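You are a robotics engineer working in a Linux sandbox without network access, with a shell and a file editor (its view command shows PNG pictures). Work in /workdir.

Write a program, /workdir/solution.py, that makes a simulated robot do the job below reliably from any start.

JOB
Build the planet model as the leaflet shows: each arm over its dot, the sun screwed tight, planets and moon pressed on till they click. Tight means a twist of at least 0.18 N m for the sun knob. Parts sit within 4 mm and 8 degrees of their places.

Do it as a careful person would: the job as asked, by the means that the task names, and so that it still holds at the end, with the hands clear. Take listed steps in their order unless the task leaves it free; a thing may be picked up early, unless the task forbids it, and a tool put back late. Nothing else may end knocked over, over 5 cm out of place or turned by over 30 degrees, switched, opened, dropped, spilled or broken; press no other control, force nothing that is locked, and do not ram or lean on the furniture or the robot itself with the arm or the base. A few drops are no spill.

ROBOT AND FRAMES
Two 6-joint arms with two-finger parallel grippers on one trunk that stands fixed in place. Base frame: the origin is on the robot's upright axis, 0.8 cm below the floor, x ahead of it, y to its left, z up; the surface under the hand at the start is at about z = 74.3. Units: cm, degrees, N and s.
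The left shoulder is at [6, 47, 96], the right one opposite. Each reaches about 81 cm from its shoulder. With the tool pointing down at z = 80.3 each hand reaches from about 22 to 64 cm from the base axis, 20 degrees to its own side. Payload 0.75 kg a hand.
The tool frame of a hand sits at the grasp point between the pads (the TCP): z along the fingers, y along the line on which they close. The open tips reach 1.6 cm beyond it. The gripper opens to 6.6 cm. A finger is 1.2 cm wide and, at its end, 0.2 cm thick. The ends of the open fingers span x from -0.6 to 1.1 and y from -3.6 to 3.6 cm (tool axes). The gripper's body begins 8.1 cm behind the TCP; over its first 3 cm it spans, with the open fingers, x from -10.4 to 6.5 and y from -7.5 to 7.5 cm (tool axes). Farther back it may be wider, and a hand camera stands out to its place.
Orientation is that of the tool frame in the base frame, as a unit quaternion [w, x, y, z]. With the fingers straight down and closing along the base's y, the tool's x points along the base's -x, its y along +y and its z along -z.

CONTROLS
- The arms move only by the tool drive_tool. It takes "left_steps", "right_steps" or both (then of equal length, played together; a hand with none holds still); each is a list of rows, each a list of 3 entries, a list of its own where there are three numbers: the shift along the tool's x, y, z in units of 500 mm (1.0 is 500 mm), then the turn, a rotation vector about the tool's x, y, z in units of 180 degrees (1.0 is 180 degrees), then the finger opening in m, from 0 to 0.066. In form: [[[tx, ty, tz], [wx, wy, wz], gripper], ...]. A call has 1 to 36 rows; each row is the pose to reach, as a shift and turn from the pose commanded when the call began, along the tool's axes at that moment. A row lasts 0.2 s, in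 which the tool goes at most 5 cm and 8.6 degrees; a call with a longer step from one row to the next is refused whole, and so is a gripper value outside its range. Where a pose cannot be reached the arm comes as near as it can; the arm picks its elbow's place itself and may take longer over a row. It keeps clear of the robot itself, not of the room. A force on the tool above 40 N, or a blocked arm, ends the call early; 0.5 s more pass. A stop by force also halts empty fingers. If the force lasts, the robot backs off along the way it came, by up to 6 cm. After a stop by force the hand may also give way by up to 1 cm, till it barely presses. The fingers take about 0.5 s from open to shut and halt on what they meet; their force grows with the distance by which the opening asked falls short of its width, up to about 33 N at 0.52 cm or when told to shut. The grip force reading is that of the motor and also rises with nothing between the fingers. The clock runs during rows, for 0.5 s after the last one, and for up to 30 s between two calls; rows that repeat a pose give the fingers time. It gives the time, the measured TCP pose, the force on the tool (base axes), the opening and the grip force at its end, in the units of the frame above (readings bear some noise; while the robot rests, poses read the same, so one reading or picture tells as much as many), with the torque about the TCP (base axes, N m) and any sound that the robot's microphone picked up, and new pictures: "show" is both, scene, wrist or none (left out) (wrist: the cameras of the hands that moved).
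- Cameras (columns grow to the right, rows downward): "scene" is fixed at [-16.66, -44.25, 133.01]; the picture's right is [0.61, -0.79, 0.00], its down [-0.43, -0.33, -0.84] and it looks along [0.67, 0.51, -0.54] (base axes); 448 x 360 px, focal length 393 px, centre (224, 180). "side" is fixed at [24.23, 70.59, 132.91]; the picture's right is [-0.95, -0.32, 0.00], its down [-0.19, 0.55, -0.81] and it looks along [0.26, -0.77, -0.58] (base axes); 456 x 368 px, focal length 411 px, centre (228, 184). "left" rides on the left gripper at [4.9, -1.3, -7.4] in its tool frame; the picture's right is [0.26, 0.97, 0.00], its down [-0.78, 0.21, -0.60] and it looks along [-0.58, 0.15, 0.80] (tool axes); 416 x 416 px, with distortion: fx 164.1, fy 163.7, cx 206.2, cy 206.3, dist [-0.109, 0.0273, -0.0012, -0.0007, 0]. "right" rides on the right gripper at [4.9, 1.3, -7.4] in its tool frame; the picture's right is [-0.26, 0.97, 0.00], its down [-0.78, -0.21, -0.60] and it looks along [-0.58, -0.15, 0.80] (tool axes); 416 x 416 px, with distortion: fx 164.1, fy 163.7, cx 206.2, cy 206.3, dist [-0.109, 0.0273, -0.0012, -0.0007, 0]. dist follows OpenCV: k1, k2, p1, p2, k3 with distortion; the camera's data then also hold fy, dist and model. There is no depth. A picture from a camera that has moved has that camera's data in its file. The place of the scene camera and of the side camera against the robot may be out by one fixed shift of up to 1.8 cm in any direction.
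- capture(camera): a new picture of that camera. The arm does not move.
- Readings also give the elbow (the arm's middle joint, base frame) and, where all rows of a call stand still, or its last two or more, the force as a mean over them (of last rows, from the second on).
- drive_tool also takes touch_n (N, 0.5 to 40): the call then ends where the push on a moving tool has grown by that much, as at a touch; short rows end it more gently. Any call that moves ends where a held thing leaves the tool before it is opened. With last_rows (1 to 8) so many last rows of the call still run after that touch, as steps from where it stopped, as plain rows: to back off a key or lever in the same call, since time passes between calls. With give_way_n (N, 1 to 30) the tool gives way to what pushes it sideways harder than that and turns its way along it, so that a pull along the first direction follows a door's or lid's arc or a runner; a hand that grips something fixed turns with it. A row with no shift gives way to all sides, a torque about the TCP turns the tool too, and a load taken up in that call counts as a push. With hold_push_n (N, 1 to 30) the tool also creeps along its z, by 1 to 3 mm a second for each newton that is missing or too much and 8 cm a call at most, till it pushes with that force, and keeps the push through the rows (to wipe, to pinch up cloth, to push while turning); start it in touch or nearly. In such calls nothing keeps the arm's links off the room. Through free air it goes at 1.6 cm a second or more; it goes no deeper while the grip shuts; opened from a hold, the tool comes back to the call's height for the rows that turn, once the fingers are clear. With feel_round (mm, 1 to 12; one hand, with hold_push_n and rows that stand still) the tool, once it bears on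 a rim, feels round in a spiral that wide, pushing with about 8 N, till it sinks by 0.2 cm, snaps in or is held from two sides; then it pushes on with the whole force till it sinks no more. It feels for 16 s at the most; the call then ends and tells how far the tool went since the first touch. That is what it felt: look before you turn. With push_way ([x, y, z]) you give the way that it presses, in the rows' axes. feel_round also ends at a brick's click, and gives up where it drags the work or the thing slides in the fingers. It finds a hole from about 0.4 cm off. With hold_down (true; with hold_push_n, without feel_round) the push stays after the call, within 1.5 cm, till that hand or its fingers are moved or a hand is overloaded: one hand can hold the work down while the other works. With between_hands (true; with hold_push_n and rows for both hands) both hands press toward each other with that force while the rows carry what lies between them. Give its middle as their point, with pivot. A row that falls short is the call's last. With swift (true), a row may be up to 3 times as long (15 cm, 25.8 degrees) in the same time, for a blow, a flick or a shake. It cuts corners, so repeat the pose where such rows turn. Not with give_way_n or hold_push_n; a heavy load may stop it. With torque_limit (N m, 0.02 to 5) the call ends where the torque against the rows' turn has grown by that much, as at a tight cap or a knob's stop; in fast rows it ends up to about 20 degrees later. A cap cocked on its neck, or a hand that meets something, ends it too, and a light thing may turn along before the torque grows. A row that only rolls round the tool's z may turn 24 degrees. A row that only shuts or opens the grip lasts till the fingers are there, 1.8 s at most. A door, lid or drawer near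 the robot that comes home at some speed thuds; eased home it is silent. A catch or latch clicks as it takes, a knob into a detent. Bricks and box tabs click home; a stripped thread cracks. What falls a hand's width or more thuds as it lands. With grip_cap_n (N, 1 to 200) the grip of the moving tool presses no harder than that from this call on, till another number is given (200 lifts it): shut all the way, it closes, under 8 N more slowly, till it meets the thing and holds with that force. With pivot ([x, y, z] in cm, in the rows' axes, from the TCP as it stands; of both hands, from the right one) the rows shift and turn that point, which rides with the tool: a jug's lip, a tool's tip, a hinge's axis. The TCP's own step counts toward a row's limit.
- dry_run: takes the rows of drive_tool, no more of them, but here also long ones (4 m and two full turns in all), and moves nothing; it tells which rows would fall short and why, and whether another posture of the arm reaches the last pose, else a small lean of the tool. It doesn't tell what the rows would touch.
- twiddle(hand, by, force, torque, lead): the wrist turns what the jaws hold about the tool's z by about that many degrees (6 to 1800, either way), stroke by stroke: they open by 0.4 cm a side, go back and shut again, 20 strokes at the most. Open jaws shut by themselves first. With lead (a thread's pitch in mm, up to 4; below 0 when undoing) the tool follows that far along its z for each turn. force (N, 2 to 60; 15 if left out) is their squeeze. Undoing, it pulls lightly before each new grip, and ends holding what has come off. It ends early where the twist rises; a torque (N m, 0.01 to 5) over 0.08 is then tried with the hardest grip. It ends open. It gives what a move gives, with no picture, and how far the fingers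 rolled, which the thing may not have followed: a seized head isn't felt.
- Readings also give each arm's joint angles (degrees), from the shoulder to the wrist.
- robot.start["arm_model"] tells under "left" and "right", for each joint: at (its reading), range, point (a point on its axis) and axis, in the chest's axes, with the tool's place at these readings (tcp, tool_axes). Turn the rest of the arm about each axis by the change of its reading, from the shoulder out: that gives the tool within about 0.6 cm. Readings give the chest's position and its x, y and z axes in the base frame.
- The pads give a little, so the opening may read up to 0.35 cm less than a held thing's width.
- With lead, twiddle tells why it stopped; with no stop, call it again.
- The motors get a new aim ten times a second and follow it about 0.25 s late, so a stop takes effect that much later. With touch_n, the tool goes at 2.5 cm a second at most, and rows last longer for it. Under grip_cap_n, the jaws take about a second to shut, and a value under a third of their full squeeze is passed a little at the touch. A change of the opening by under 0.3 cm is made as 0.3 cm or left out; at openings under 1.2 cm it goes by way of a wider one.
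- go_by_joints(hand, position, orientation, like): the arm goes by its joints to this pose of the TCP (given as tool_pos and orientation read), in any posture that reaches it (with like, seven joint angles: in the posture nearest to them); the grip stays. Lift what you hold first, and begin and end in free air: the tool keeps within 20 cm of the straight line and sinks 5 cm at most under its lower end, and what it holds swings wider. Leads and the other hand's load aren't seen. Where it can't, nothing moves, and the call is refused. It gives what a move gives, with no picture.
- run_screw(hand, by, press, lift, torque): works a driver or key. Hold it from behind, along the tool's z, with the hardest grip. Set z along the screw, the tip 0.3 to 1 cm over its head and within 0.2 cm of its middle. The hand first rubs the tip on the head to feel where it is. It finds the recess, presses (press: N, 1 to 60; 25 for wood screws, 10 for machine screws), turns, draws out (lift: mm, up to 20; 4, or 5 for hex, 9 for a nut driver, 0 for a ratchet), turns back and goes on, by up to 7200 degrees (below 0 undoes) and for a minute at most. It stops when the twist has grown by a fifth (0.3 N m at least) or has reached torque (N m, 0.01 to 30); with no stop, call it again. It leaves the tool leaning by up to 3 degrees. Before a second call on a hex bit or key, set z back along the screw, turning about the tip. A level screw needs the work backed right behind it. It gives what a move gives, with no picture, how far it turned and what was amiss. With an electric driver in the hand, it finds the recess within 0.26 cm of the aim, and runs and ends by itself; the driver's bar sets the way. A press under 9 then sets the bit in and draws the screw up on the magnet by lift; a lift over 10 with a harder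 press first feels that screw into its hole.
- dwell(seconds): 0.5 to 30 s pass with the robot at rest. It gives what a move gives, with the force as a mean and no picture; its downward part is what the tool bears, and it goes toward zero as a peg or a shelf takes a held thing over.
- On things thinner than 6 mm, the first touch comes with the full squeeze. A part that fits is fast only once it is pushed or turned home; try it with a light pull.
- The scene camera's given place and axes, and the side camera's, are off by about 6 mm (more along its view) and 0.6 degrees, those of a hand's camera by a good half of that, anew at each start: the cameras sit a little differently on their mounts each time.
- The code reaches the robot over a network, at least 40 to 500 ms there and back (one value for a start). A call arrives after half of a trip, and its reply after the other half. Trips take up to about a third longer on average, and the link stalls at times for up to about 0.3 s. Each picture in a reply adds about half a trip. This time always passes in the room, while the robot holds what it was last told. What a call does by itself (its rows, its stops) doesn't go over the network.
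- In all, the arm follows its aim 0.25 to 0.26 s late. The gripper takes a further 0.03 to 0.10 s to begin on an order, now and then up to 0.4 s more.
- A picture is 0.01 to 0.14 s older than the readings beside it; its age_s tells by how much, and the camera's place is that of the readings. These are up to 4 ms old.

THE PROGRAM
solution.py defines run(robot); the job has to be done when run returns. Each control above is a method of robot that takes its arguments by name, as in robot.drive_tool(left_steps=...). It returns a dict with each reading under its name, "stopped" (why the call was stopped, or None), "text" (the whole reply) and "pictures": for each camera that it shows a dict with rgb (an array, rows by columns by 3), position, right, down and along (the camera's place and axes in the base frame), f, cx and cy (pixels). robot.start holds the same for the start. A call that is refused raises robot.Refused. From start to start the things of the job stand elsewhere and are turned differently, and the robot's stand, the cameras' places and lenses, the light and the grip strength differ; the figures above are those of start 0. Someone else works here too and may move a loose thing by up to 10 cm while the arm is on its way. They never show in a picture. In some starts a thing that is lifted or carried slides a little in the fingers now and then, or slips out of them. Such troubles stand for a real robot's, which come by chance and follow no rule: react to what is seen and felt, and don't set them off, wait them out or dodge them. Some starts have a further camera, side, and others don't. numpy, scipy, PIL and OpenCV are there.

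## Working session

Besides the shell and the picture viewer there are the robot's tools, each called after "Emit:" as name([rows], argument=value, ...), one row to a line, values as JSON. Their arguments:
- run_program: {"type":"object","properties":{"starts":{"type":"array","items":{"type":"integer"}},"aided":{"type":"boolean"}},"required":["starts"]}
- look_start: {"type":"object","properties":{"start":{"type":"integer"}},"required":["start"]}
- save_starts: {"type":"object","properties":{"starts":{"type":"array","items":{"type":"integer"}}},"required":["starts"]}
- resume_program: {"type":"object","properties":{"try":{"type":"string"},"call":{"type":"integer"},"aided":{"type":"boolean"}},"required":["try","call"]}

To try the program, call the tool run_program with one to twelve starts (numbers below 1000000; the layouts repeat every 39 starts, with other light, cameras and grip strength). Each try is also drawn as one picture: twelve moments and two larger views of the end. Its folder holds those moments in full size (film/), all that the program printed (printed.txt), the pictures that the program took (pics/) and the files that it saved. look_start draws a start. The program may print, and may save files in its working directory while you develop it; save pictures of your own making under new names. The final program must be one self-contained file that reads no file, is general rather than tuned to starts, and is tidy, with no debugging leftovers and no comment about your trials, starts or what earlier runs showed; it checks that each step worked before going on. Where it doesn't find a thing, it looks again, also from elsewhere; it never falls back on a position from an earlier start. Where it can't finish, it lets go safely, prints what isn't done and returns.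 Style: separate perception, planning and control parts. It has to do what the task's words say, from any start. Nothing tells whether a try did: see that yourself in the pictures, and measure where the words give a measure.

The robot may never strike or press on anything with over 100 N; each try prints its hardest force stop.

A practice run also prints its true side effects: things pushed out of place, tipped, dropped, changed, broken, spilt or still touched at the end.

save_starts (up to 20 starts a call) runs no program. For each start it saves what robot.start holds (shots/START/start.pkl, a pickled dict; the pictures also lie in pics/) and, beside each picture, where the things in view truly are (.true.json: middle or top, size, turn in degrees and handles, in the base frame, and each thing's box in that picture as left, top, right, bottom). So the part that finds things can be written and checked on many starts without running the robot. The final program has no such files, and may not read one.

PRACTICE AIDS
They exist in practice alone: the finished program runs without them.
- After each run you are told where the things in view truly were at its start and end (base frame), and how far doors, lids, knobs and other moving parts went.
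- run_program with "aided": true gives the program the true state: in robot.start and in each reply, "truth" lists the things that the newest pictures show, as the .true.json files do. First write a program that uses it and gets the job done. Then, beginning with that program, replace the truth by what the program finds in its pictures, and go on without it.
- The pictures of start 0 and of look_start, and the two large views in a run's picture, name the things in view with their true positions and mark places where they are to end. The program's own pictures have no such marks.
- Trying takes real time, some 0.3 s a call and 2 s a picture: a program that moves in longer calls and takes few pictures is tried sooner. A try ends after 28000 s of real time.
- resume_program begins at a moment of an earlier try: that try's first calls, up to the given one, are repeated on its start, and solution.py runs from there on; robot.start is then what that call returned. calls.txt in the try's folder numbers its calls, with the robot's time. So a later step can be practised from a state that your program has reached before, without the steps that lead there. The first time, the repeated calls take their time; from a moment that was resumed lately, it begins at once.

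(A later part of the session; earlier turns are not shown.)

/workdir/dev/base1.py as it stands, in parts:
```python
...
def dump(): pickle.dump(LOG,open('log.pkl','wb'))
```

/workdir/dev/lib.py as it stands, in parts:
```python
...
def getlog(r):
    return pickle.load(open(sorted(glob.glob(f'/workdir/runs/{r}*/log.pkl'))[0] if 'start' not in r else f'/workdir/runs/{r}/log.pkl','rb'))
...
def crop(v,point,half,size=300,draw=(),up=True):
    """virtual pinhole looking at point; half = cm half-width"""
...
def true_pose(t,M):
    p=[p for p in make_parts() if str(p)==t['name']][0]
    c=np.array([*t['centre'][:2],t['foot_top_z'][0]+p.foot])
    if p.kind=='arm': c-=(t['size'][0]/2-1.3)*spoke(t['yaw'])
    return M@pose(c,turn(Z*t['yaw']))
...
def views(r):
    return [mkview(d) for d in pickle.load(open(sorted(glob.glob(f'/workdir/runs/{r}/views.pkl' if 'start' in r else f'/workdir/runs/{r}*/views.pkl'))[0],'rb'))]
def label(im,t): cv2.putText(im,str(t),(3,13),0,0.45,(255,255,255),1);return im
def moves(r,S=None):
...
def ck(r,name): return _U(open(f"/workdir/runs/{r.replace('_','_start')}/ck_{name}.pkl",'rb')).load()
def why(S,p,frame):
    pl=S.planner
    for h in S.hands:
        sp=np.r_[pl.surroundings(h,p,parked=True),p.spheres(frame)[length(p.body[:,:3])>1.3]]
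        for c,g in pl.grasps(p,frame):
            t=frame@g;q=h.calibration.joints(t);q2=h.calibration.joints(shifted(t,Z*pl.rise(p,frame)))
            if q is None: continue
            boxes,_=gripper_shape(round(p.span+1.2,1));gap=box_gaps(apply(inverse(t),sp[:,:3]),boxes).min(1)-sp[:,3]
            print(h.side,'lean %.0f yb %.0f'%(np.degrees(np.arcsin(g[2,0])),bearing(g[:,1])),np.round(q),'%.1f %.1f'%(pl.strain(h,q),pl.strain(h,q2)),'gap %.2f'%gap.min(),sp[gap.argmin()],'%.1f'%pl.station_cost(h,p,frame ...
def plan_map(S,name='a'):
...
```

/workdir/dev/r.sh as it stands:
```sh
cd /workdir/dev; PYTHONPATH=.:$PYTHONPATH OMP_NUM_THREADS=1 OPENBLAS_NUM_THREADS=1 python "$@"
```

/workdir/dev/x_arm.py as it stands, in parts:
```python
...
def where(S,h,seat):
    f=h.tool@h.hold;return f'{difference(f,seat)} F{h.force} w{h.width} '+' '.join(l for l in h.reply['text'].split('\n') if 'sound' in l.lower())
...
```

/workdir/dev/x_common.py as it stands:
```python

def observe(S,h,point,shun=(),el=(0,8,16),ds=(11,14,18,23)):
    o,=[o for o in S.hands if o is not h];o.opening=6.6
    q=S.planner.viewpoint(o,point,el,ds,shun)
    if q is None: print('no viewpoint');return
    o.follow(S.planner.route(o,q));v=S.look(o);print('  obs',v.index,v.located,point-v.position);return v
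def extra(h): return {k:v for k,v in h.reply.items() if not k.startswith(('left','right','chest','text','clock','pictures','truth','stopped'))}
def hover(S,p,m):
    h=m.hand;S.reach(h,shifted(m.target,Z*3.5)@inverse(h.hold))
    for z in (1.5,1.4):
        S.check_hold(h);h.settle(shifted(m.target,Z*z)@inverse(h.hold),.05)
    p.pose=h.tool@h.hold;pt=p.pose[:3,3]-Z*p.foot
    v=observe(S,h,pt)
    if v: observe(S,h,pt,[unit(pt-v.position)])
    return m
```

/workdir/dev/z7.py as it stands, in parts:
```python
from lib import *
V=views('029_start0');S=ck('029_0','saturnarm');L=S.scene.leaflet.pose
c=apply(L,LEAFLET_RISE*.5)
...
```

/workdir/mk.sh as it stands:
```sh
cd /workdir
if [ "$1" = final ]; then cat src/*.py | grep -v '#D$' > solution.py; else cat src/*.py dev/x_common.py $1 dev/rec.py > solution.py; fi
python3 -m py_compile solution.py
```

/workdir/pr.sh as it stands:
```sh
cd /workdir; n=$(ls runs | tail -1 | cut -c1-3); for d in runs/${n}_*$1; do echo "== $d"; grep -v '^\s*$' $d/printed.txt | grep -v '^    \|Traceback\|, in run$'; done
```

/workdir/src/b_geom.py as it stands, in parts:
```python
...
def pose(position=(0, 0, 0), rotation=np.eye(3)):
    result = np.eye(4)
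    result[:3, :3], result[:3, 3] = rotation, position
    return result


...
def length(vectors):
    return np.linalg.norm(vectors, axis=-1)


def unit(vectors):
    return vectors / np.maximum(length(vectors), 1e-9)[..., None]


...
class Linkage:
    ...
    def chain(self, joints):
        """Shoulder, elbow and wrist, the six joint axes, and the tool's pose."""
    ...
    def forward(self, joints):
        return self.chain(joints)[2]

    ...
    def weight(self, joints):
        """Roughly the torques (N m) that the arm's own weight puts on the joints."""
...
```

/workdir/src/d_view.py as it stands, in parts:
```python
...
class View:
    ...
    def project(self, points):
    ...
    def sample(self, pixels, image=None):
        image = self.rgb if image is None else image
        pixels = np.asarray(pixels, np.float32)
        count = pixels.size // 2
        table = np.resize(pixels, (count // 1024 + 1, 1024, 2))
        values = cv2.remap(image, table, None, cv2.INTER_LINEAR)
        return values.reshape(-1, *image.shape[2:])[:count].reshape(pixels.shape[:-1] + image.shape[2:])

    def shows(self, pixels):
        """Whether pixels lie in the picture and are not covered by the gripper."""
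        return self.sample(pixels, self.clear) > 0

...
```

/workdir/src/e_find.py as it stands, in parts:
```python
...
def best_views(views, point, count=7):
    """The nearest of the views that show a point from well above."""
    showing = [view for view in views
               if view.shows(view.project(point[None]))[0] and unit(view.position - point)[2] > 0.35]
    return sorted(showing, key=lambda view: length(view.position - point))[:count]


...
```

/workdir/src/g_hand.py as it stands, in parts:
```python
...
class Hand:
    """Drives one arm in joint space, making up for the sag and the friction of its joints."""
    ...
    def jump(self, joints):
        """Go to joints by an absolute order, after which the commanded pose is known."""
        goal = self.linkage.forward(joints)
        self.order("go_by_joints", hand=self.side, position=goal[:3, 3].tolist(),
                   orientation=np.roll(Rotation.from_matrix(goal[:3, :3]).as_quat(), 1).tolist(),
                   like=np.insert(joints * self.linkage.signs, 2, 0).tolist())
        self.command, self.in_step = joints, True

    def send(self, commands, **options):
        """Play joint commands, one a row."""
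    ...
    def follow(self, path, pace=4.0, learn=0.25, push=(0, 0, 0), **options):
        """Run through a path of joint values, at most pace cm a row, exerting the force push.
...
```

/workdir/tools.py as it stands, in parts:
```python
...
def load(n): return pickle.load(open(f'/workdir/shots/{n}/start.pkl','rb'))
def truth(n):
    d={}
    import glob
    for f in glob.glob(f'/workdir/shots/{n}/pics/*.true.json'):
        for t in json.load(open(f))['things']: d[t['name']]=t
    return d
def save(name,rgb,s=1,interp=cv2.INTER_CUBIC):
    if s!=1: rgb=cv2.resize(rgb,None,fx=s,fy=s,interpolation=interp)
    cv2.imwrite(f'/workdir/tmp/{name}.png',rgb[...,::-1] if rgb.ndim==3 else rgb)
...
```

View /workdir/tmp/a.png

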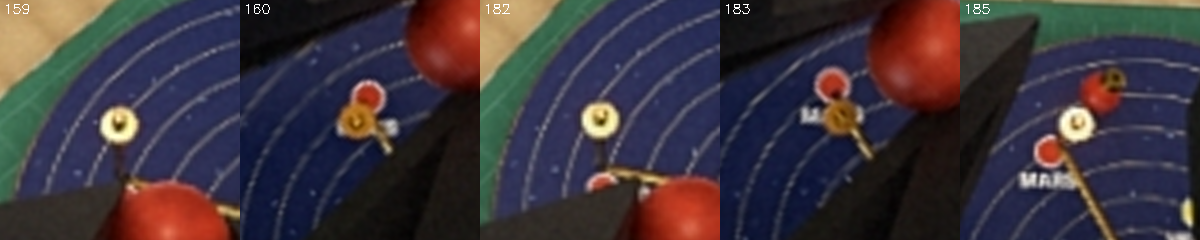

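```bash
cd /workdir && cat > /tmp/a.py <<'E'
from lib import *
L=getlog('039_start52')
last=None
for i,(n,k,r) in enumerate(L[:330]):
    if n=='capture':
        t=[(t['centre'],t['tilt']) for t in r['truth'] if t['name']=='moon ball']
        if t: print(i,t[0] if t!=last else '',end=';');last=t
print()
for i in range(293,304):
    r=L[i][2];print(i,r.get('right_tool_pos'),r.get('right_elbow'),r.get('clock'))
S=ck('039_52','marsball3');print(S.hands[0].slack,S.hands[1].slack,S.scene.mat)
for m in moves('039_52'):
    if 846<=m['i']<=862: print(m['i'],'cmd-j0',m['cmd'][-1]-m['j0']-Hand.SAG*m['w'],'dj',m['j']-m['j0'],'cmd-j',m['cmd'][-1]-m['j']-Hand.SAG*m['w'])
    if m['i']==860: print(m['j'],m['w'])
E
sh dev/r.sh /tmp/a.py
```

```text
4 ([26.6, -20.6, 74.1], 0);6 ;8 ;10 ;12 ;14 ;16 ;18 ;20 ;22 ;24 ;27 ;29 ;31 ;33 ;35 ;37 ;39 ;41 ;43 ;45 ;47 ;53 ;55 ;58 ;60 ;62 ;64 ;66 ;68 ;74 ;76 ;78 ;88 ;90 ;96 ;103 ;115 ;121 ;125 ;127 ;137 ;139 ;141 ;146 ;156 ;160 ;162 ;164 ;174 ;177 ;179 ;184 ;186 ;188 ;190 ;197 ;200 ;206 ;207 ;221 ;225 ;227 ;229 ;239 ;241 ;243 ;247 ;256 ;259 ;261 ;263 ;268 ;271 ;278 ;281 ;292 ;296 ;298 ;300 ;305 ([25.0, -19.0, -0.3], 76);307 ;314 ;317 ;326 ;
293 [34.41, -41.74, 106.07] [4.8, -47.21, 126.63] 518.0
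294 [53.33, -31.57, 81.34] [31.5, -40.5, 111.49] 522.1
295 [53.31, -31.56, 81.07] [31.58, -40.5, 111.51] 523.1
296 None None None
297 [53.26, -31.58, 78.55] [32.7, -40.49, 109.41] 525.0
298 None None None
299 [53.25, -31.54, 76.27] [33.48, -40.52, 107.59] 527.0
300 None None None
301 [53.21, -31.73, 74.96] [34.0, -40.51, 106.6] 528.8
302 [53.31, -31.75, 74.94] [34.02, -40.6, 106.6] 529.8
303 [53.32, -31.59, 74.95] [33.99, -40.5, 106.59] 535.8
[[-0.23  0.03 -0.64 -0.11  0.05 -0.2 ]
 [ 0.31  0.51 -0.41  0.06  0.07  0.24]] [[-0.33 -0.18 -0.36 -0.3  -0.36 -0.32]
 [ 0.3   0.21  0.55  0.1   0.2   0.41]] [[-18.78 -35.78  -0.8 ]
 [ 14.62  31.82   0.  ]]
  !! thud, thud None
  !! None stopped in row 21 (right hand): the torque grew by the amount asked; the commanded pose is now the measured one
  !! None stopped in row 9 (left hand): the torque grew by the amount asked; the commanded pose is now the measured one
  !! snap None
  !! snap None
  !! thud None
  !! snap None
  !! snap None
  !! snap None
846 cmd-j0 [  0.35  17.91 -32.98   3.65  14.15  -6.24] dj [  0.38  17.14 -32.78   3.32  14.39  -5.8 ] cmd-j [-0.03  0.78 -0.19  0.33 -0.24 -0.44]
848 cmd-j0 [-0.46 -8.35 16.24 -1.3  -7.79  2.43] dj [-0.19 -7.84 16.3  -1.1  -8.09  2.3 ] cmd-j [-0.27 -0.51 -0.06 -0.2   0.3   0.13]
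849 cmd-j0 [-0.33  3.18  2.55 -1.54 -3.94  2.17] dj [ 0.02  2.28  2.22 -1.52 -3.47  1.9 ] cmd-j [-0.35  0.9   0.33 -0.02 -0.46  0.27]
851 cmd-j0 [-0.37 -0.78  0.76 -0.25 -1.19  0.67] dj [-0.22 -0.15  0.68  0.09 -1.03  0.3 ] cmd-j [-0.15 -0.63  0.08 -0.35 -0.15  0.37]
852 cmd-j0 [ 0.39  0.2  -1.03 -0.41  0.01  0.02] dj [ 0.01 -0.05 -0.32 -0.1   0.2   0.  ] cmd-j [ 0.38  0.25 -0.71 -0.31 -0.19  0.02]
853 cmd-j0 [ 0.41  0.19  0.37 -0.35 -0.35  0.02] dj [-0.    0.01  0.92  0.   -0.89 -0.1 ] cmd-j [ 0.41  0.18 -0.55 -0.35  0.54  0.12]
854 cmd-j0 [ 0.44  0.2  -1.57 -0.4   0.91  0.52] dj [ 0.1  -0.04 -0.81 -0.3   0.81  0.2 ] cmd-j [ 0.34  0.24 -0.76 -0.09  0.1   0.32]
855 cmd-j0 [0.04 1.1  0.09 0.21 0.09 0.03] dj [ 0.03  0.03  0.5   0.31 -0.21  0.1 ] cmd-j [ 0.01  1.07 -0.41 -0.09  0.3  -0.07]
856 cmd-j0 [ 0.04  0.2  -1.24 -0.37  0.28  0.03] dj [-0.   -0.01 -0.6  -0.    0.5   0.  ] cmd-j [ 0.05  0.22 -0.64 -0.36 -0.22  0.03]
857 cmd-j0 [ 0.04  1.93 -0.45 -0.1   0.04  0.03] dj [ 0.01  0.61 -0.01 -0.1  -0.22 -0.1 ] cmd-j [ 0.04  1.32 -0.44 -0.    0.26  0.13]
858 cmd-j0 [ 0.04  1.28 -0.12  0.02  0.33  0.03] dj [-0.01  0.12  0.2  -0.   -0.11  0.1 ] cmd-j [ 0.05  1.15 -0.32  0.02  0.44 -0.07]
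859 cmd-j0 [ 0.04  1.71  0.97 -0.46 -0.51  0.72] dj [ 0.04  0.11  0.15 -0.29 -0.26  0.5 ] cmd-j [ 0.    1.6   0.82 -0.17 -0.25  0.22]
860 cmd-j0 [ 0.04  0.2  -0.45 -0.1   0.04  0.03] dj [-0.01 -0.01 -0.8   0.3   0.9  -0.1 ] cmd-j [ 0.06  0.21  0.35 -0.4  -0.86  0.13]
[ -39.38   50.61   52.23  -16.79   46.63 -141.2 ] [ 0.    9.48  3.88  0.09  0.26 -0.01]
861 cmd-j0 [ 0.06  0.21  0.35 -0.4  -0.86  0.13] dj [ 0.02  0.   -0.34  0.   -0.04  0.  ] cmd-j [ 0.04  0.21  0.69 -0.4  -0.82  0.13]
862 cmd-j0 [ 0.04 -2.56 -4.84  1.73  5.67 -2.87] dj [-0.03 -1.9  -4.17  1.3   5.62 -2.2 ] cmd-j [ 0.07 -0.66 -0.67  0.43  0.05 -0.67]
```

```bash
cd /workdir && cat > /tmp/a.py <<'E'
from lib import *
import lib;lib.D=lambda *a:None
for r in ['039_52','039_71','039_76','039_46','036_23','036_19','036_31','036_13']:
    M=moves(r);rows=[]
    for a,m,b in zip(M,M[1:],M[2:]):
        if len(m['P'])==2 and len(b['P'])==3 and b['open']!=m['open'] and b['side']==m['side']:
            h=m['h'];d=h.linkage.forward(m['j'])[:3,3]-h.linkage.forward(m['j0'])[:3,3]
            rows.append((length(d),m['i'],m['side'],d,np.round(m['j']),m['j']-m['j0'],m['cmd'][-1]-m['j']-Hand.SAG*m['w']))
    print(r,len(rows),np.percentile([x[0] for x in rows],[50,90]))
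    for x in sorted(rows,key=lambda x:-x[0])[:3]:
        if x[0]>.14: print('   ',*x[1:])
    if r=='039_52': print([m['rep']['text'] for m in M if m['i']==860])
E
sh dev/r.sh /tmp/a.py
```

```text
039_52 100 [0.04 0.17]
    1163 right [0.14 0.1  0.37] [  32.   59.   46.   -1.   86. -164.] [ 0.01  0.02 -0.79  0.    0.6   0.  ] [-0.01 -0.14  1.02  0.09 -0.61 -0.08]
    860 left [ 0.04 -0.04  0.39] [ -39.   51.   52.  -17.   47. -141.] [-0.01 -0.01 -0.8   0.3   0.9  -0.1 ] [ 0.06  0.21  0.35 -0.4  -0.86  0.13]
    482 right [0.08 0.08 0.33] [ 40.  57.  38.  27.  77. -78.] [-0.01  0.15 -0.9  -0.01  0.56  0.  ] [ 0.02 -0.22  1.1   0.2  -0.69 -0.15]
["clock: 1581.8\nleft_tool_pos: [54.73, 1.57, 87.17]\nleft_orientation: [0.131, 0.784, -0.548, 0.26]\nleft_wrist_force: [-15.7, 14.2, -0.2]\nleft_torque: [-0.04, -0.06, -0.03]\nleft_width: 1.6\nleft_grasp_force: 33.2\nleft_joint angles: [39.4, 50.6, 0.0, 52.2, 16.8, 46.6, 141.2]\nleft_elbow: [26.8, 29.91, 110.39]\nright_tool_pos: [34.1, -41.89, 105.98]\nright_orientation: [0.001, 0.84, -0.542, -0.001]\nright_wrist_force: [5.3, 2.2, 2.5]\nright_torque: [-0.05, -0.12, -0.13]\nright_width: 2.79\nright_grasp_force: 0.1\nright_joint angles: [10.3, -13.9, 0.0, 105.1, -0.1, 88.9, -104.0]\nright_elbow: [4.6, -47.3, 126.6]\nleft joints allow a turn about the tool's z of: [310.0, -30.0]\nchest position: [0.0, -0.01, 96.0]\nchest axes: [[1.0, 0.0, 0.0], [0.0, 1.0, -0.0001], [0.0, 0.0001, 1.0]]"]
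039_71 126 [0.05 0.19]
    947 left [ 0.02 -0.01  0.47] [-29.  53.  36.  13.  72. 156.] [ 0.02 -0.58  0.3  -0.03 -0.21  0.  ] [-0.06  0.73 -0.37  0.11  0.09  0.04]
    501 left [0.07 0.09 0.37] [-49.  54.  42.  31.  67. -58.] [ 0.13 -0.05 -0.68 -0.3   0.7   0.3 ] [-0.07  0.21  0.65  0.41 -0.76 -0.36]
    1315 right [-0.05 -0.05 -0.33] [ 38.  54.  47.   2.  78. 164.] [ 0.02 -0.03  0.7  -0.09 -0.68  0.  ] [-0.08  0.26 -0.85 -0.06  0.58  0.01]
039_76 105 [0.04 0.2 ]
    416 left [0.03 0.01 0.4 ] [-52.  55.  40.  29.  77. -76.] [ 0.02  0.04 -0.84 -0.08  0.8   0.1 ] [ 0.   -0.09  0.92  0.23 -0.83 -0.12]
    423 left [ 0.03 -0.08  0.29] [-52.  55.  41.  29.  76. -76.] [ 0.01  0.13 -0.83 -0.19  0.55 -0.1 ] [ 0.02 -0.16  0.9   0.33 -0.57  0.07]
    493 left [ 0.04 -0.09  0.28] [-53.  56.  40.  29.  76. -76.] [ 0.01  0.1  -0.75 -0.19  0.44 -0.1 ] [ 0.02 -0.21  0.91  0.35 -0.5   0.06]
039_46 101 [0.05 0.16]
    414 left [ 0.02 -0.04 -0.26] [-56.  56.  40.  35.  81. -90.] [ 0.02  0.26 -0.03 -0.08 -0.21 -0.1 ] [-0.11 -0.18 -0.12  0.08  0.37  0.16]
    649 left [0.05 0.04 0.26] [-48.  44.  48.   2.  86. 161.] [ 0.07 -0.01 -0.47 -0.01  0.49  0.1 ] [-0.05  0.2   0.2  -0.1  -0.38  0.04]
    823 left [-0.02 -0.03  0.25] [ -49.   31.   73.  -10.   52. -150.] [-0.01 -0.01 -0.51 -0.    0.69  0.  ] [ 0.    0.24  0.24 -0.06 -0.6  -0.09]
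036_23 109 [0.03 0.12]
    505 right [ 0.1  -0.09 -0.26] [ 36.  52.  45.  31.  85. -94.] [-0.06  0.14  0.15 -0.2  -0.26 -0.2 ] [ 0.1   0.15 -0.71  0.46  0.56  0.34]
    520 right [0.13 0.06 0.17] [ 36.  54.  41.  31.  88. -95.] [-0.    0.17 -0.7  -0.1   0.22  0.  ] [0.04 0.05 0.23 0.35 0.1  0.14]
    320 left [-0.06 -0.07  0.18] [ -54.   58.   29.   33.  103. -103.] [-0.02 -0.15 -0.17 -0.22  0.11  0.  ] [-0.07  0.22 -0.05  0.38 -0.01 -0.09]
036_19 83 [0.03 0.16]
    290 left [ 0.03 -0.18  0.12] [-48.  22.  88.  16.  39. 148.] [-0.01 -0.06  0.03 -0.2  -0.57  0.2 ] [ 0.1  -0.    0.01  0.1   0.33 -0.04]
    436 left [ 0.08 -0.06 -0.18] [ -44.   48.   50.   -1.   82. -171.] [ 0.01 -0.14  0.61  0.   -0.97 -0.2 ] [ 0.06  0.33 -0.75 -0.1   0.92  0.21]
    417 left [ 0.14 -0.12 -0.05] [ -44.   48.   49.   -2.   83. -171.] [ 0.01 -0.01  0.12  0.   -0.68 -0.2 ] [ 0.04  0.17 -0.18 -0.1   0.59  0.16]
036_31 103 [0.04 0.17]
    414 right [-0.09 -0.02 -0.42] [  17.   52.   51.   -4.   67. -159.] [-0.   -0.07  0.95 -0.   -0.96  0.  ] [-0.16  0.18 -1.13  0.25  0.93 -0.15]
    480 left [ 0.   -0.15  0.36] [-52.  54.  40.  27.  72. -57.] [-0.03  0.2  -1.1  -0.31  0.7   0.2 ] [-0.04 -0.08  1.13  0.43 -0.73 -0.23]
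    536 left [0.04 0.06 0.37] [-52.  54.  40.  27.  71. -57.] [-0.01  0.12 -0.92  0.1   0.96  0.1 ] [-0.05 -0.    0.84  0.01 -0.88 -0.09]
036_13 111 [0.04 0.22]
    570 right [0.05 0.05 0.4 ] [ 40.  54.  42.  26.  73. -74.] [-0.    0.13 -1.03 -0.1   0.84  0.1 ] [ 0.06  0.04  0.79  0.21 -0.86  0.  ]
    654 right [0.03 0.05 0.35] [ 40.  54.  42.  26.  73. -74.] [ 0.01  0.1  -0.87 -0.1   0.73  0.2 ] [ 0.05  0.15  0.52  0.23 -0.69 -0.11]
    633 right [0.11 0.11 0.26] [ 40.  54.  43.  27.  72. -75.] [ 0.01  0.07 -0.58  0.    0.13 -0.1 ] [ 0.06  0.09  0.39  0.12 -0.19  0.19]
```

```bash
cd /workdir && cat > /tmp/a.py <<'E'
from lib import *
import lib;lib.D=lambda *a:None
out=[]
for r in ['039_52','039_71','039_76','039_46','036_23','036_19','036_31','036_13','039_59','039_65','039_72','039_73']:
    M=moves(r)
    for m in M:
        out.append(dict(r=r,i=m['i'],side=m['side'],cmd=m['cmd'],j0=m['j0'],j=m['j'],w=m['w'],F=m['F'],T=m['T'],P=m['P'],J=m['h'].linkage.chain(m['j']),k=list(m['k']),clock=m['rep']['clock']))
pickle.dump(out,open('/tmp/mv.pkl','wb'))
E
sh dev/r.sh /tmp/a.py; cat > /tmp/b.py <<'E'
from lib import *
M=pickle.load(open('/tmp/mv.pkl','rb'))
for a,m in zip(M,M[1:]): m['dt']=m['clock']-a['clock']
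M=[m for m in M[1:] if len(m['k'])==1 and np.isfinite(m['cmd']).all()]
E=np.array([m['cmd'][-1]-m['j']-Hand.SAG*m['w'] for m in M]);n=np.array([len(m['cmd'])-1 for m in M]);Q=np.array([m['j'] for m in M]);DJ=np.array([m['j']-m['j0'] for m in M]);DC=np.array([m['cmd'][-1]-m['cmd'][-2] for m in M])
ok=np.abs(E).max(1)<4
for lo,hi in((20,40),(40,50),(50,60),(60,75),(75,90),(90,140)):
    for nn in (1,2,3):
        s=ok&(Q[:,2]>lo)&(Q[:,2]<=hi)&((n==nn) if nn<3 else n>=3)
        print(lo,nn,s.sum(),'std',E[s].std(0),'p99',np.percentile(np.abs(E[s]),99,0))
s=ok&(n==1)&(Q[:,2]<60)&(np.abs(Q[:,3])<35)
for j in (1,2,4):
    A=np.c_[DC[s][:,[1,2,4]],np.sign(DJ[s][:,[1,2,4]])*(np.abs(DJ[s][:,[1,2,4]])>.12),np.ones(s.sum())];c=np.linalg.lstsq(A,E[s,j],rcond=None)[0];print(j,c,E[s,j].std(),(E[s,j]-A@c).std())
print(np.corrcoef(E[s].T))
E
sh dev/r.sh /tmp/b.py
```

```text
20 1 354 std [0.17 0.88 0.87 0.26 0.47 0.22] p99 [0.44 2.17 2.17 0.73 1.28 0.71]
20 2 117 std [0.13 0.47 0.61 0.25 0.38 0.21] p99 [0.46 1.33 2.19 0.58 1.13 0.63]
20 3 154 std [0.18 0.7  0.78 0.3  0.44 0.39] p99 [0.44 1.68 2.11 0.72 1.1  0.89]
40 1 792 std [0.17 0.68 0.56 0.23 0.36 0.2 ] p99 [0.52 2.29 1.57 0.68 0.98 0.74]
40 2 491 std [0.1  0.32 0.4  0.25 0.33 0.18] p99 [0.38 1.22 1.24 0.58 0.86 0.65]
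40 3 481 std [0.19 0.72 0.72 0.27 0.43 0.33] p99 [0.45 1.75 1.91 0.67 1.13 0.77]
50 1 803 std [0.21 0.91 0.57 0.25 0.38 0.27] p99 [0.48 2.31 1.44 0.84 0.93 0.82]
50 2 241 std [0.15 0.62 0.39 0.25 0.29 0.35] p99 [0.4  1.23 1.25 0.63 0.8  0.7 ]
50 3 614 std [0.15 0.87 0.62 0.31 0.39 0.33] p99 [0.43 3.38 1.79 0.88 1.12 0.86]
60 1 982 std [0.22 0.83 0.54 0.26 0.31 0.26] p99 [0.61 2.19 1.53 0.8  0.89 0.86]
60 2 320 std [0.18 0.57 0.36 0.24 0.26 0.28] p99 [0.51 1.21 1.12 0.7  0.73 0.8 ]
60 3 944 std [0.17 0.84 0.56 0.3  0.33 0.36] p99 [0.47 3.05 1.68 0.85 0.97 0.88]
75 1 790 std [0.22 0.76 0.47 0.28 0.26 0.28] p99 [0.55 1.86 1.29 0.85 0.72 0.85]
75 2 226 std [0.16 0.48 0.31 0.27 0.23 0.29] p99 [0.45 1.11 0.93 0.77 0.6  0.88]
75 3 795 std [0.18 0.74 0.51 0.3  0.26 0.38] p99 [0.52 2.48 1.48 0.81 0.71 0.97]
90 1 780 std [0.2  0.53 0.39 0.28 0.31 0.37] p99 [0.55 1.79 1.21 1.03 0.81 1.6 ]
90 2 411 std [0.17 0.37 0.24 0.32 0.19 0.34] p99 [0.55 1.   0.69 1.17 0.52 1.17]
90 3 1081 std [0.23 0.62 0.4  0.34 0.25 0.44] p99 [0.59 1.14 0.95 1.15 0.64 1.33]
1 [ 0.39  0.09 -0.04  0.37 -0.04 -0.04  0.22] 0.8102348288838449 0.5607905247346403
2 [-0.06  0.32  0.13  0.07  0.1   0.04 -0.  ] 0.6292045690566732 0.5631775026573124
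4 [ 0.04  0.02  0.18 -0.02  0.01 -0.15 -0.05] 0.40435551624121685 0.361306843327037
[[ 1.    0.01  0.01 -0.07 -0.04  0.23]
 [ 0.01  1.   -0.23 -0.03  0.36 -0.03]
 [ 0.01 -0.23  1.    0.   -0.64 -0.12]
 [-0.07 -0.03  0.    1.    0.   -0.36]
 [-0.04  0.36 -0.64  0.    1.    0.15]
 [ 0.23 -0.03 -0.12 -0.36  0.15  1.  ]]
```

```bash
cd /workdir && cat >> /tmp/b.py <<'E'
print()
TAU=np.array([(np.cross(m['J'][1],m['J'][2][:3,3]-m['J'][0])@m['F'])/100+m['J'][1]@m['T'] for m in M])
TT=np.array([m['J'][1]@m['T'] for m in M])
for nm,s in(('bent',ok&(Q[:,2]>80)&(np.abs(Q[:,3])<35)),('straight',ok&(Q[:,2]<55)&(np.abs(Q[:,3])<35))):
  print(nm,s.sum())
  for j in range(6): print(j,'corr %.2f'%np.corrcoef(TAU[s,j],E[s,j])[0,1],'T only %.2f'%np.corrcoef(TT[s,j],E[s,j])[0,1],'tau std %.2f'%TAU[s,j].std(),'corr w/ motion %.2f'%np.corrcoef(TAU[s,j],np.tanh(DJ[s,j]/.1))[0,1],'E w/ motion %.2f'%np.corrcoef(E[s,j],np.tanh(DJ[s,j]/.1))[0,1])
for k,m in enumerate(M):
    if m['r']=='039_76' and 408<=m['i']<=432 : print(m['i'],n[k],'%.1f'%m['dt'],'dc',DC[k,[1,2,4]],'dj',DJ[k,[1,2,4]],'E',E[k,[1,2,4]],'tau',TAU[k,[1,2,4]],m['T'])
E
sh dev/r.sh /tmp/b.py | tail -n +29
```

```text
bent 1982
0 corr -0.32 T only 0.05 tau std 0.40 corr w/ motion -0.24 E w/ motion 0.50
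1 corr -0.66 T only 0.31 tau std 1.44 corr w/ motion -0.30 E w/ motion 0.68
2 corr -0.73 T only 0.21 tau std 1.89 corr w/ motion -0.72 E w/ motion 0.60
3 corr -0.06 T only -0.20 tau std 0.22 corr w/ motion 0.25 E w/ motion 0.13
4 corr -0.08 T only -0.22 tau std 1.07 corr w/ motion 0.03 E w/ motion 0.16
5 corr -0.45 T only -0.45 tau std 0.07 corr w/ motion -0.54 E w/ motion 0.39
straight 2802
0 corr -0.34 T only 0.17 tau std 1.04 corr w/ motion -0.29 E w/ motion 0.42
1 corr -0.41 T only 0.06 tau std 2.13 corr w/ motion -0.14 E w/ motion 0.36
2 corr -0.40 T only 0.09 tau std 2.76 corr w/ motion -0.42 E w/ motion 0.06
3 corr -0.28 T only -0.09 tau std 0.22 corr w/ motion 0.09 E w/ motion 0.02
4 corr -0.01 T only -0.09 tau std 2.26 corr w/ motion 0.33 E w/ motion -0.18
5 corr -0.44 T only -0.44 tau std 0.07 corr w/ motion -0.48 E w/ motion 0.31
408 1 1.2 dc [-0.93  0.54 -0.32] dj [ 0.08 -0.63  0.57] E [-0.11  0.66 -0.55] tau [2.41 3.7  3.02] [-0.01 -0.1   0.07]
409 2 1.8 dc [0. 0. 0.] dj [-0.02  0.02 -0.17] E [-0.09  0.64 -0.38] tau [-1.72 -2.67 -2.11] [0.18 0.   0.07]
411 1 0.9 dc [-0.79 -0.75  0.37] dj [ 0.17 -0.33  0.28] E [-0.2   0.35 -0.26] tau [-1.51 -3.24 -2.85] [ 0.17  0.07 -0.19]
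412 2 1.3 dc [0. 0. 0.] dj [-0.01 -0.    0.  ] E [-0.19  0.35 -0.26] tau [1.71 2.25 1.61] [-0.11  0.    0.11]
413 25 5.7 dc [ 3.9  -7.54  6.91] dj [ 0.41 -0.46  0.44] E [ 1.07 -0.81  0.55] tau [1.61 4.07 3.87] [-0.07  0.12 -0.1 ]
415 1 1.3 dc [ 0.1  -0.16  0.04] dj [ 0.4 -0.9  0.7] E [ 0.77 -0.06 -0.11] tau [1.87 4.29 4.01] [-0.1  -0.17  0.  ]
416 1 0.9 dc [-0.82  0.15  0.08] dj [ 0.04 -0.84  0.8 ] E [-0.09  0.92 -0.83] tau [2.25 4.02 3.49] [-0.13 -0.13  0.01]
417 2 1.8 dc [0. 0. 0.] dj [-0.01 -0.07 -0.12] E [-0.08  0.99 -0.71] tau [0.76 2.   1.92] [-0.11  0.02 -0.06]
419 1 0.9 dc [-1.4   0.43 -0.32] dj [ 0.14 -0.31  0.27] E [-0.19  0.4  -0.3 ] tau [-1.54 -2.87 -2.33] [ 0.16  0.41 -0.05]
420 2 1.3 dc [0. 0. 0.] dj [-0.03  0.54 -0.43] E [-0.15 -0.15  0.13] tau [ 1.3   0.21 -0.6 ] [-0.11 -0.02  0.08]
421 24 5.5 dc [ 3.91 -7.56  6.92] dj [ 1.32 -2.12  1.57] E [ 1.04 -0.68  0.37] tau [1.6  3.97 3.73] [-0.07  0.07 -0.11]
423 1 1.3 dc [-1.08  0.75 -0.4 ] dj [ 0.13 -0.83  0.55] E [-0.16  0.9  -0.57] tau [0.26 0.2  0.14] [ 0.08 -0.01  0.14]
424 2 1.8 dc [0. 0. 0.] dj [ 0.01 -0.01  0.09] E [-0.17  0.91 -0.66] tau [0.13 1.71 1.95] [-0.21 -0.11  0.09]
426 1 0.8 dc [-1.3   0.18 -0.54] dj [ 0.25 -0.5   0.43] E [-0.29  0.57 -0.45] tau [-0.21  0.17  0.35] [ 0.09 -0.01  0.03]
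427 2 1.4 dc [0. 0. 0.] dj [ 0.01  0.01 -0.3 ] E [-0.29  0.57 -0.15] tau [-1.52 -2.9  -2.44] [-0.04  0.11 -0.14]
428 24 5.5 dc [ 3.87 -7.49  6.89] dj [ 0.97 -1.2   1.52] E [ 1.08 -0.82  0.41] tau [1.39 3.8  3.64] [-0.07  0.05 -0.09]
430 1 1.3 dc [-1.11  0.86 -0.42] dj [ 0.1  -0.63  0.46] E [-0.13  0.67 -0.48] tau [1.91 3.16 2.59] [-0.07 -0.16  0.05]
431 2 1.8 dc [0. 0. 0.] dj [-0.24  0.33 -0.21] E [ 0.11  0.35 -0.27] tau [1.33 3.86 3.76] [-0.08 -0.19 -0.08]
```

```bash
cd /workdir && cat > /tmp/x.py <<'E'
def run(robot):
    h=Hand(robot,'left',pose([-50,0,-74.3]));h.jump(h.home)
    q=np.array([-30,40,45,0,70,0.]);h.follow([q]);c=q+h.SAG*h.linkage.weight(q)
    def go(name,cs):
        j0=h.joints;h.send(cs)
        print('%-8s'%name,(h.command-c)[[1,2,4]],'at',(h.joints-q)[[0,1,2,3,4]],h.force,h.reply['clock'])
    for k in range(5): go('same',[c])
    v=np.array([0,.5,-1,0,.5,0])
    for a in (3,0,-3,0,1,0,-1,0):
        go('radial',[c+a*v])
        for k in range(2): go(' same',[h.command])
    for a in (1.5,0,-1.5,0):
        go('shoulder',[c+a*np.eye(6)[1]])
        for k in range(2): go(' same',[h.command])
    for a in (1,0,-1,0,1,0):
        go('elbow',[c+a*np.eye(6)[2]])
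        for k in range(2): go(' same',[h.command])
E
sh mk.sh /tmp/x.py
```

```text
(no output)
```

Emit:
run_program(starts=[52], aided=true)

```text
start 52: the program ran to its end; ended at 66 s after 61 calls; force stops 0; side effects: none; picture: runs/040_start52/film.png
truly, at the start (base frame, cm): star dial middle [47.9, -1.6, 79.6], turned -96.0 degrees; saturn arm middle [42.8, 15.0, 78.1], turned -3.0 degrees; jupiter arm middle [32.3, -28.0, 77.4], turned -81.0 degrees; mars arm middle [37.8, 20.9, 77.0], turned -7.0 degrees; earth arm middle [42.2, -29.4, 76.0], turned -123.0 degrees; venus arm middle [52.4, 26.0, 75.7], turned -156.0 degrees; mercury arm middle [53.9, -32.9, 75.0], turned -64.0 degrees; spacer collar middle [60.9, 19.5, 73.9], turned 118.0 degrees; saturn ball middle [60.7, 25.2, 74.8], turned -96.0 degrees; jupiter ball middle [47.6, -20.1, 75.1], turned 28.0 degrees; mars ball middle [44.8, 31.8, 74.4], turned -107.0 degrees; earth ball middle [54.7, -17.8, 74.5], turned 11.0 degrees; moon ball middle [26.6, -20.6, 74.1], turned 79.0 degrees; venus ball middle [55.2, 14.9, 74.5], turned 11.0 degrees; mercury ball middle [59.3, -27.5, 74.3], turned 29.0 degrees; sun knob middle [53.4, -23.9, 75.5], turned 13.0 degrees
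truly, at the end (base frame, cm): star dial middle [47.9, -1.6, 79.6], turned -96.0 degrees; saturn arm middle [42.8, 15.0, 78.1], turned -3.0 degrees; jupiter arm middle [32.3, -28.0, 77.4], turned -81.0 degrees; mars arm middle [37.8, 20.9, 77.0], turned -7.0 degrees; earth arm middle [42.2, -29.4, 76.0], turned -123.0 degrees; venus arm middle [52.4, 26.0, 75.7], turned -156.0 degrees; mercury arm middle [53.9, -32.9, 75.0], turned -64.0 degrees; spacer collar middle [60.9, 19.5, 73.9], turned 118.0 degrees; saturn ball middle [60.7, 25.2, 74.8], turned -96.0 degrees; jupiter ball middle [47.6, -20.1, 75.1], turned 28.0 degrees; mars ball middle [44.8, 31.8, 74.4], turned -107.0 degrees; earth ball middle [54.7, -17.8, 74.5], turned 11.0 degrees; moon ball middle [26.6, -20.6, 74.1], turned 79.0 degrees; venus ball middle [55.2, 14.9, 74.5], turned 11.0 degrees; mercury ball middle [59.3, -27.5, 74.3], turned 29.0 degrees; sun knob middle [53.4, -23.9, 75.5], turned 13.0 degrees
```

```bash
cd /workdir && sh pr.sh
```

```text
== runs/040_start52
same     [0. 0. 0.] at [-0.02  0.41 -1.   -0.01  0.39] [11.7 -6.6  5. ] 5.8
same     [0. 0. 0.] at [-0.04  0.39 -0.73  0.09  0.28] [14.  -7.5  3.3] 6.7
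same     [0. 0. 0.] at [-0.04  0.39 -0.73  0.09  0.28] [13.6 -7.6  3.6] 7.7
same     [0. 0. 0.] at [-0.04  0.39 -0.73  0.09  0.28] [13.7 -7.8  3.9] 8.7
same     [0. 0. 0.] at [-0.04  0.39 -0.73  0.09  0.28] [14.1 -8.4  3.5] 9.7
radial   [ 1.5 -3.   1.5] at [-0.04  0.35 -2.    0.09  1.18] [-17.1  10.2  -5.1] 10.7
 same    [ 1.5 -3.   1.5] at [-0.04  0.41 -2.1   0.09  1.19] [-17.1   9.6  -5.1] 11.8
 same    [ 1.5 -3.   1.5] at [-0.04  0.41 -2.1   0.09  1.19] [-16.6   9.1  -5.3] 12.9
radial   [0. 0. 0.] at [-0.05  0.49 -0.33  0.09  0.17] [ 17.1 -10.2   3.2] 14.0
 same    [0. 0. 0.] at [-0.03  0.53 -0.23  0.09  0.05] [ 18.6 -10.2   3.5] 15.1
 same    [0. 0. 0.] at [-0.03  0.53 -0.23  0.09  0.05] [17.5 -9.5  3.9] 16.0
radial   [-1.5  3.  -1.5] at [-0.03 -0.96  2.91  0.09 -1.51] [ 17.4 -10.3   2.7] 17.1
 same    [-1.5  3.  -1.5] at [-0.03 -1.01  3.09  0.09 -1.61] [17.9 -9.6  2.7] 18.1
 same    [-1.5  3.  -1.5] at [-0.03 -1.01  3.09  0.09 -1.61] [ 18.6 -10.5   3.1] 19.1
radial   [0. 0. 0.] at [-0.03 -1.08  0.91  0.09 -0.3 ] [-15.7   8.8  -4.6] 20.1
 same    [0. 0. 0.] at [-0.03 -1.06  0.8   0.09 -0.22] [-16.6   8.5  -4.8] 21.1
 same    [0. 0. 0.] at [-0.03 -1.06  0.8   0.09 -0.22] [-15.5  10.   -4.6] 22.2
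radial   [ 0.5 -1.   0.5] at [-0.02 -0.69  0.09  0.09  0.09] [-15.7   9.1  -4.3] 23.3
 same    [ 0.5 -1.   0.5] at [-0.02 -0.69  0.09  0.09  0.09] [-15.9   8.8  -5.1] 24.3
 same    [ 0.5 -1.   0.5] at [-0.02 -0.69  0.09  0.09  0.09] [-16.6   8.7  -5.1] 25.3
radial   [0. 0. 0.] at [-0.02 -0.66  0.02  0.09  0.1 ] [ 0.4 -0.7  1.3] 26.4
 same    [0. 0. 0.] at [-0.02 -0.66  0.01  0.09  0.09] [ 0.4 -1.6  1.6] 27.5
 same    [0. 0. 0.] at [-0.02 -0.66  0.01  0.09  0.09] [ 1.  -1.2  1.9] 28.5
radial   [-0.5  1.  -0.5] at [-0.01 -0.66  0.4   0.1  -0.32] [ 9.  -4.6  4.2] 29.5
 same    [-0.5  1.  -0.5] at [-0.01 -0.66  0.4   0.1  -0.32] [ 9.  -5.5  4.5] 30.6
 same    [-0.5  1.  -0.5] at [-0.01 -0.66  0.4   0.1  -0.32] [ 8.2 -5.3  3.8] 31.6
radial   [0. 0. 0.] at [-0.01 -0.66  0.4   0.1  -0.32] [ 1.2 -0.3  0.7] 32.7
 same    [0. 0. 0.] at [-0.01 -0.66  0.4   0.1  -0.32] [ 0.3 -0.5  0.8] 33.7
 same    [0. 0. 0.] at [-0.01 -0.66  0.4   0.1  -0.32] [ 0.9 -0.4  0.4] 34.7
shoulder [1.5 0.  0. ] at [-0.    0.69  0.36 -0.    0.07] [-16.4   9.4  -4.7] 35.8
 same    [1.5 0.  0. ] at [-0.01  0.77  0.25 -0.    0.07] [-16.6   8.8  -5.5] 36.8
 same    [1.5 0.  0. ] at [-0.01  0.77  0.25 -0.    0.07] [-16.7   9.2  -4.2] 37.8
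shoulder [0. 0. 0.] at [-0.03  0.78 -0.21 -0.01  0.6 ] [-3.8  2.6 -4.7] 38.9
 same    [0. 0. 0.] at [-0.03  0.81 -0.31 -0.01  0.69] [-4.2  2.  -5. ] 39.9
 same    [0. 0. 0.] at [-0.03  0.81 -0.31 -0.01  0.69] [-2.7  1.6 -4.3] 40.9
shoulder [-1.5  0.   0. ] at [-0.04 -0.78 -0.11 -0.01 -0.02] [11.1 -6.5  0. ] 42.0
 same    [-1.5  0.   0. ] at [-0.04 -0.78 -0.11 -0.01 -0.02] [10.5 -5.7 -0.5] 43.0
 same    [-1.5  0.   0. ] at [-0.04 -0.78 -0.11 -0.01 -0.02] [11.1 -6.3 -0.9] 44.1
shoulder [0. 0. 0.] at [-0.02 -0.77 -0.11 -0.01  0.08] [ 3.5 -1.1  3.8] 45.0
 same    [0. 0. 0.] at [-0.02 -0.77 -0.11 -0.01  0.08] [ 3.8 -1.5  3.5] 46.1
 same    [0. 0. 0.] at [-0.02 -0.77 -0.11 -0.01  0.08] [ 3.8 -1.3  3.4] 47.1
elbow    [0. 1. 0.] at [-0.01 -0.7   1.19 -0.1  -0.41] [ 3.8 -3.1  2. ] 48.1
 same    [0. 1. 0.] at [-0.02 -0.69  1.19 -0.11 -0.31] [ 1.1 -1.4  0.8] 49.1
 same    [0. 1. 0.] at [-0.02 -0.69  1.19 -0.11 -0.31] [ 1.3 -2.1  1. ] 50.1
elbow    [0. 0. 0.] at [-0.01 -0.72  0.28 -0.    0.29] [-15.3   8.9  -4.8] 51.2
 same    [0. 0. 0.] at [-0.04 -0.72  0.08  0.09  0.29] [-6.1  2.9 -0.1] 52.2
 same    [0. 0. 0.] at [-0.04 -0.72  0.08  0.09  0.29] [-5.7  2.8 -0.7] 53.1
elbow    [ 0. -1.  0.] at [-0.03 -0.77 -0.81 -0.11  0.48] [-15.8   8.4  -5.6] 54.2
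 same    [ 0. -1.  0.] at [-0.03 -0.72 -1.01 -0.11  0.6 ] [-16.8   9.1  -5.4] 55.3
 same    [ 0. -1.  0.] at [-0.03 -0.72 -1.01 -0.11  0.6 ] [-16.7   8.9  -4.9] 56.4
elbow    [0. 0. 0.] at [-0.04 -0.65  0.29 -0.11 -0.23] [ 9.3 -5.1  3.1] 57.5
 same    [0. 0. 0.] at [-0.04 -0.65  0.29 -0.11 -0.23] [ 9.4 -5.7  4.5] 58.4
 same    [0. 0. 0.] at [-0.04 -0.65  0.29 -0.11 -0.23] [ 9.1 -6.   4.4] 59.5
elbow    [0. 1. 0.] at [-0.05 -0.62  1.57 -0.11 -0.32] [ 8.3 -4.8  3. ] 60.5
 same    [0. 1. 0.] at [-0.03 -0.61  1.57 -0.11 -0.33] [ 9.3 -5.7  3.9] 61.5
 same    [0. 1. 0.] at [-0.03 -0.61  1.57 -0.11 -0.33] [10.1 -5.9  2.7] 62.5
elbow    [0. 0. 0.] at [-0.03 -0.67  0.88 -0.11 -0.23] [ 2.8 -2.5  0.4] 63.6
 same    [0. 0. 0.] at [-0.03 -0.66  0.88 -0.11 -0.34] [-2.3  0.6 -2.1] 64.7
 same    [0. 0. 0.] at [-0.03 -0.66  0.88 -0.11 -0.34] [-1.9  1.  -1.1] 65.8
real 46 cpu 1 views 0
```

```bash
cd /workdir && cat > /tmp/a.py <<'E'
from lib import *
L=getlog('039_start52');print(L[303][2]['text'][:900].replace('\n',' | '))
for i in (292,300,305,307): print(i,[(t['name'][:6],t['centre']) for t in L[i][2]['truth'] if t['name'] in('star dial','sun knob','mercury ball','jupiter ball','mercury arm')])
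V=views('039_start52');c=V[79].poses['mercury arm'][:3,3];m=V[79].poses['moon ball'][:3,3]
b=best_views(V[:22],m)
save('a',np.hstack([label(crop(V[i],c,4,280),i) for i in (77,79,80)]+[crop(b[0],m,6,280)]))
for n in range(39):
    T=truth(n);d=T['star dial']
    for k,t in T.items():
        if 'ball' in k or 'knob' in k:
            x,y=np.array(t['centre'][:2])-d['centre'][:2];e=min(x+18.9,14.5-x,33.7-abs(y))
            if e<0.3 and t['foot_top_z'][0]>d['foot_top_z'][0]-.3: print(n,k,'%.1f %.1f'%(x,y),end=' | ')
E
sh dev/r.sh /tmp/a.py
```

```text
clock: 535.8 | left_tool_pos: [34.32, 41.9, 105.94] | left_orientation: [0.0, 0.934, 0.356, 0.006] | left_wrist_force: [6.6, -2.2, 3.4] | left_mean force: [7.09, -2.16, 2.78] | left_torque: [0.05, -0.07, 0.08] | left_width: 3.81 | left_grasp_force: 0.0 | left_joint angles: [10.5, -13.8, 0.0, 105.1, -0.4, 88.2, -127.8] | left_elbow: [4.59, 47.3, 126.61] | right_tool_pos: [53.32, -31.59, 74.95] | right_orientation: [-0.021, 0.945, -0.264, -0.19] | right_wrist_force: [-2.6, -0.9, -1.7] | right_mean force: [-2.72, 0.22, -2.05] | right_torque: [0.05, -0.16, -0.08] | right_width: 2.86 | right_grasp_force: 32.9 | right_joint angles: [13.1, 58.6, 0.0, 57.3, 12.5, 82.6, -139.4] | right_elbow: [33.99, -40.5, 106.59] | right joints allow a turn about the tool's z of: [310.0, -30.0] | chest position: [0.01, -0.01, 96.0] | chest axes: [[1.0, 0.0, -0.0001], [0.0, 1.0, 0.0], [0.0001, 0.0, 1.0]] | heard: thud, thud
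292 [('star d', [47.9, -1.5, 79.6]), ('mercur', [53.9, -32.9, 75.0]), ('jupite', [47.6, -20.1, 75.1]), ('mercur', [59.3, -27.5, 74.3]), ('sun kn', [53.4, -23.9, 75.5])]
300 [('star d', [47.9, -1.5, 79.6]), ('mercur', [53.9, -32.9, 75.0]), ('jupite', [47.6, -20.1, 75.1]), ('mercur', [59.3, -27.5, 74.3]), ('sun kn', [53.4, -23.9, 75.5])]
305 [('star d', [47.8, -1.6, 79.6]), ('mercur', [54.1, -32.7, 80.9]), ('jupite', [47.5, -20.2, 75.1]), ('mercur', [59.2, -27.5, 74.3]), ('sun kn', [53.3, -24.0, 75.5])]
307 [('star d', [47.8, -1.6, 79.6]), ('mercur', [46.5, -0.6, 89.6]), ('jupite', [47.5, -20.2, 75.1]), ('mercur', [59.2, -27.5, 74.3]), ('sun kn', [53.3, -24.0, 75.5])]
0 mars ball -13.9 35.2 | 3 jupiter ball 14.7 -16.1 | 4 saturn ball 14.4 31.2 | 4 sun knob -18.9 2.0 | 5 earth ball 15.0 -28.8 | 8 jupiter ball -6.4 -33.6 | 8 venus ball -19.7 20.9 | 8 mercury ball 14.2 -22.9 | 8 sun knob -19.5 8.3 | 9 sun knob -18.9 0.8 | 10 moon ball 8.2 -35.3 | 10 sun knob -21.5 -4.0 | 11 sun knob -19.0 -4.7 | 12 earth ball 15.6 -31.8 | 12 venus ball -20.8 30.5 | 13 moon ball -21.3 -19.0 | 15 venus ball -19.1 32.9 | 15 mercury ball -20.2 3.4 | 16 moon ball 14.3 -32.9 | 16 venus ball -18.7 -2.4 | 17 saturn ball 7.4 34.4 | 17 jupiter ball 16.8 -28.6 | 17 sun knob -19.5 2.9 | 18 jupiter ball 15.4 -26.5 | 20 jupiter ball 14.9 -31.6 | 21 sun knob -18.9 -7.7 | 24 moon ball 15.0 -25.2 | 25 jupiter ball 14.5 -20.5 | 26 sun knob -18.8 -11.5 | 29 moon ball 15.5 -22.3 | 32 sun knob -18.9 0.1 | 34 mercury ball 14.2 -22.5 | 35 venus ball -9.2 34.2 | 35 sun knob -19.2 -7.9 | 36 mercury ball 3.3 -33.5 | 37 moon ball 14.9 -16.3 | 
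```

View /workdir/tmp/a.png

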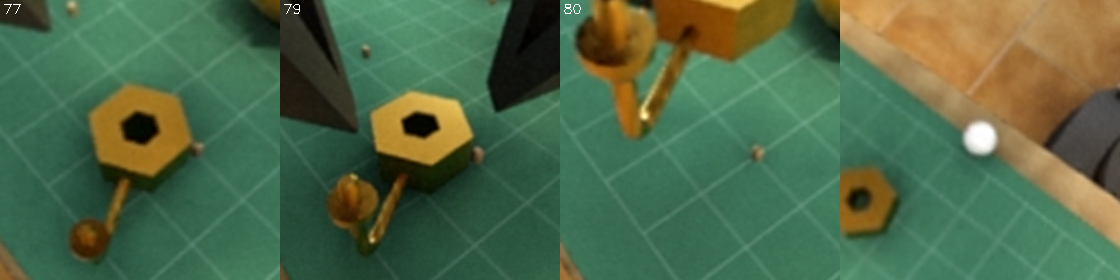

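```bash
cd /workdir && cat > /tmp/a.py <<'E'
from lib import *
ims=[]
for r in ('039_52','039_73','039_59'):
    S=ck(r,'saturnarm');lo,hi=S.scene.mat;V=[v for v in views(r.replace('_','_start'))[:130] if v.located]
    g=np.stack(np.meshgrid(np.arange(hi[0]+1,lo[0]-3,-.1),np.arange(hi[1],lo[1],-.1),[.2],indexing='ij'),-1)[:,:,0][:370,:670]
    st=[];ds=[]
    for v in V:
        p=v.project(g);d=length(g-v.position)/np.maximum(unit(v.position-g)[...,2],.1);ds.append(np.where(v.shows(p),d,999).astype(np.float32));st.append(v.sample(p,v.rgb).astype(np.uint8))
    o=np.argsort(ds,0)[:9];ims.append(np.median(np.take_along_axis(np.array(st),o[...,None],0),0).astype(np.uint8));del V,st,ds
save('a',np.vstack(ims))
E
sh dev/r.sh /tmp/a.py
```

```text
(no output)
```

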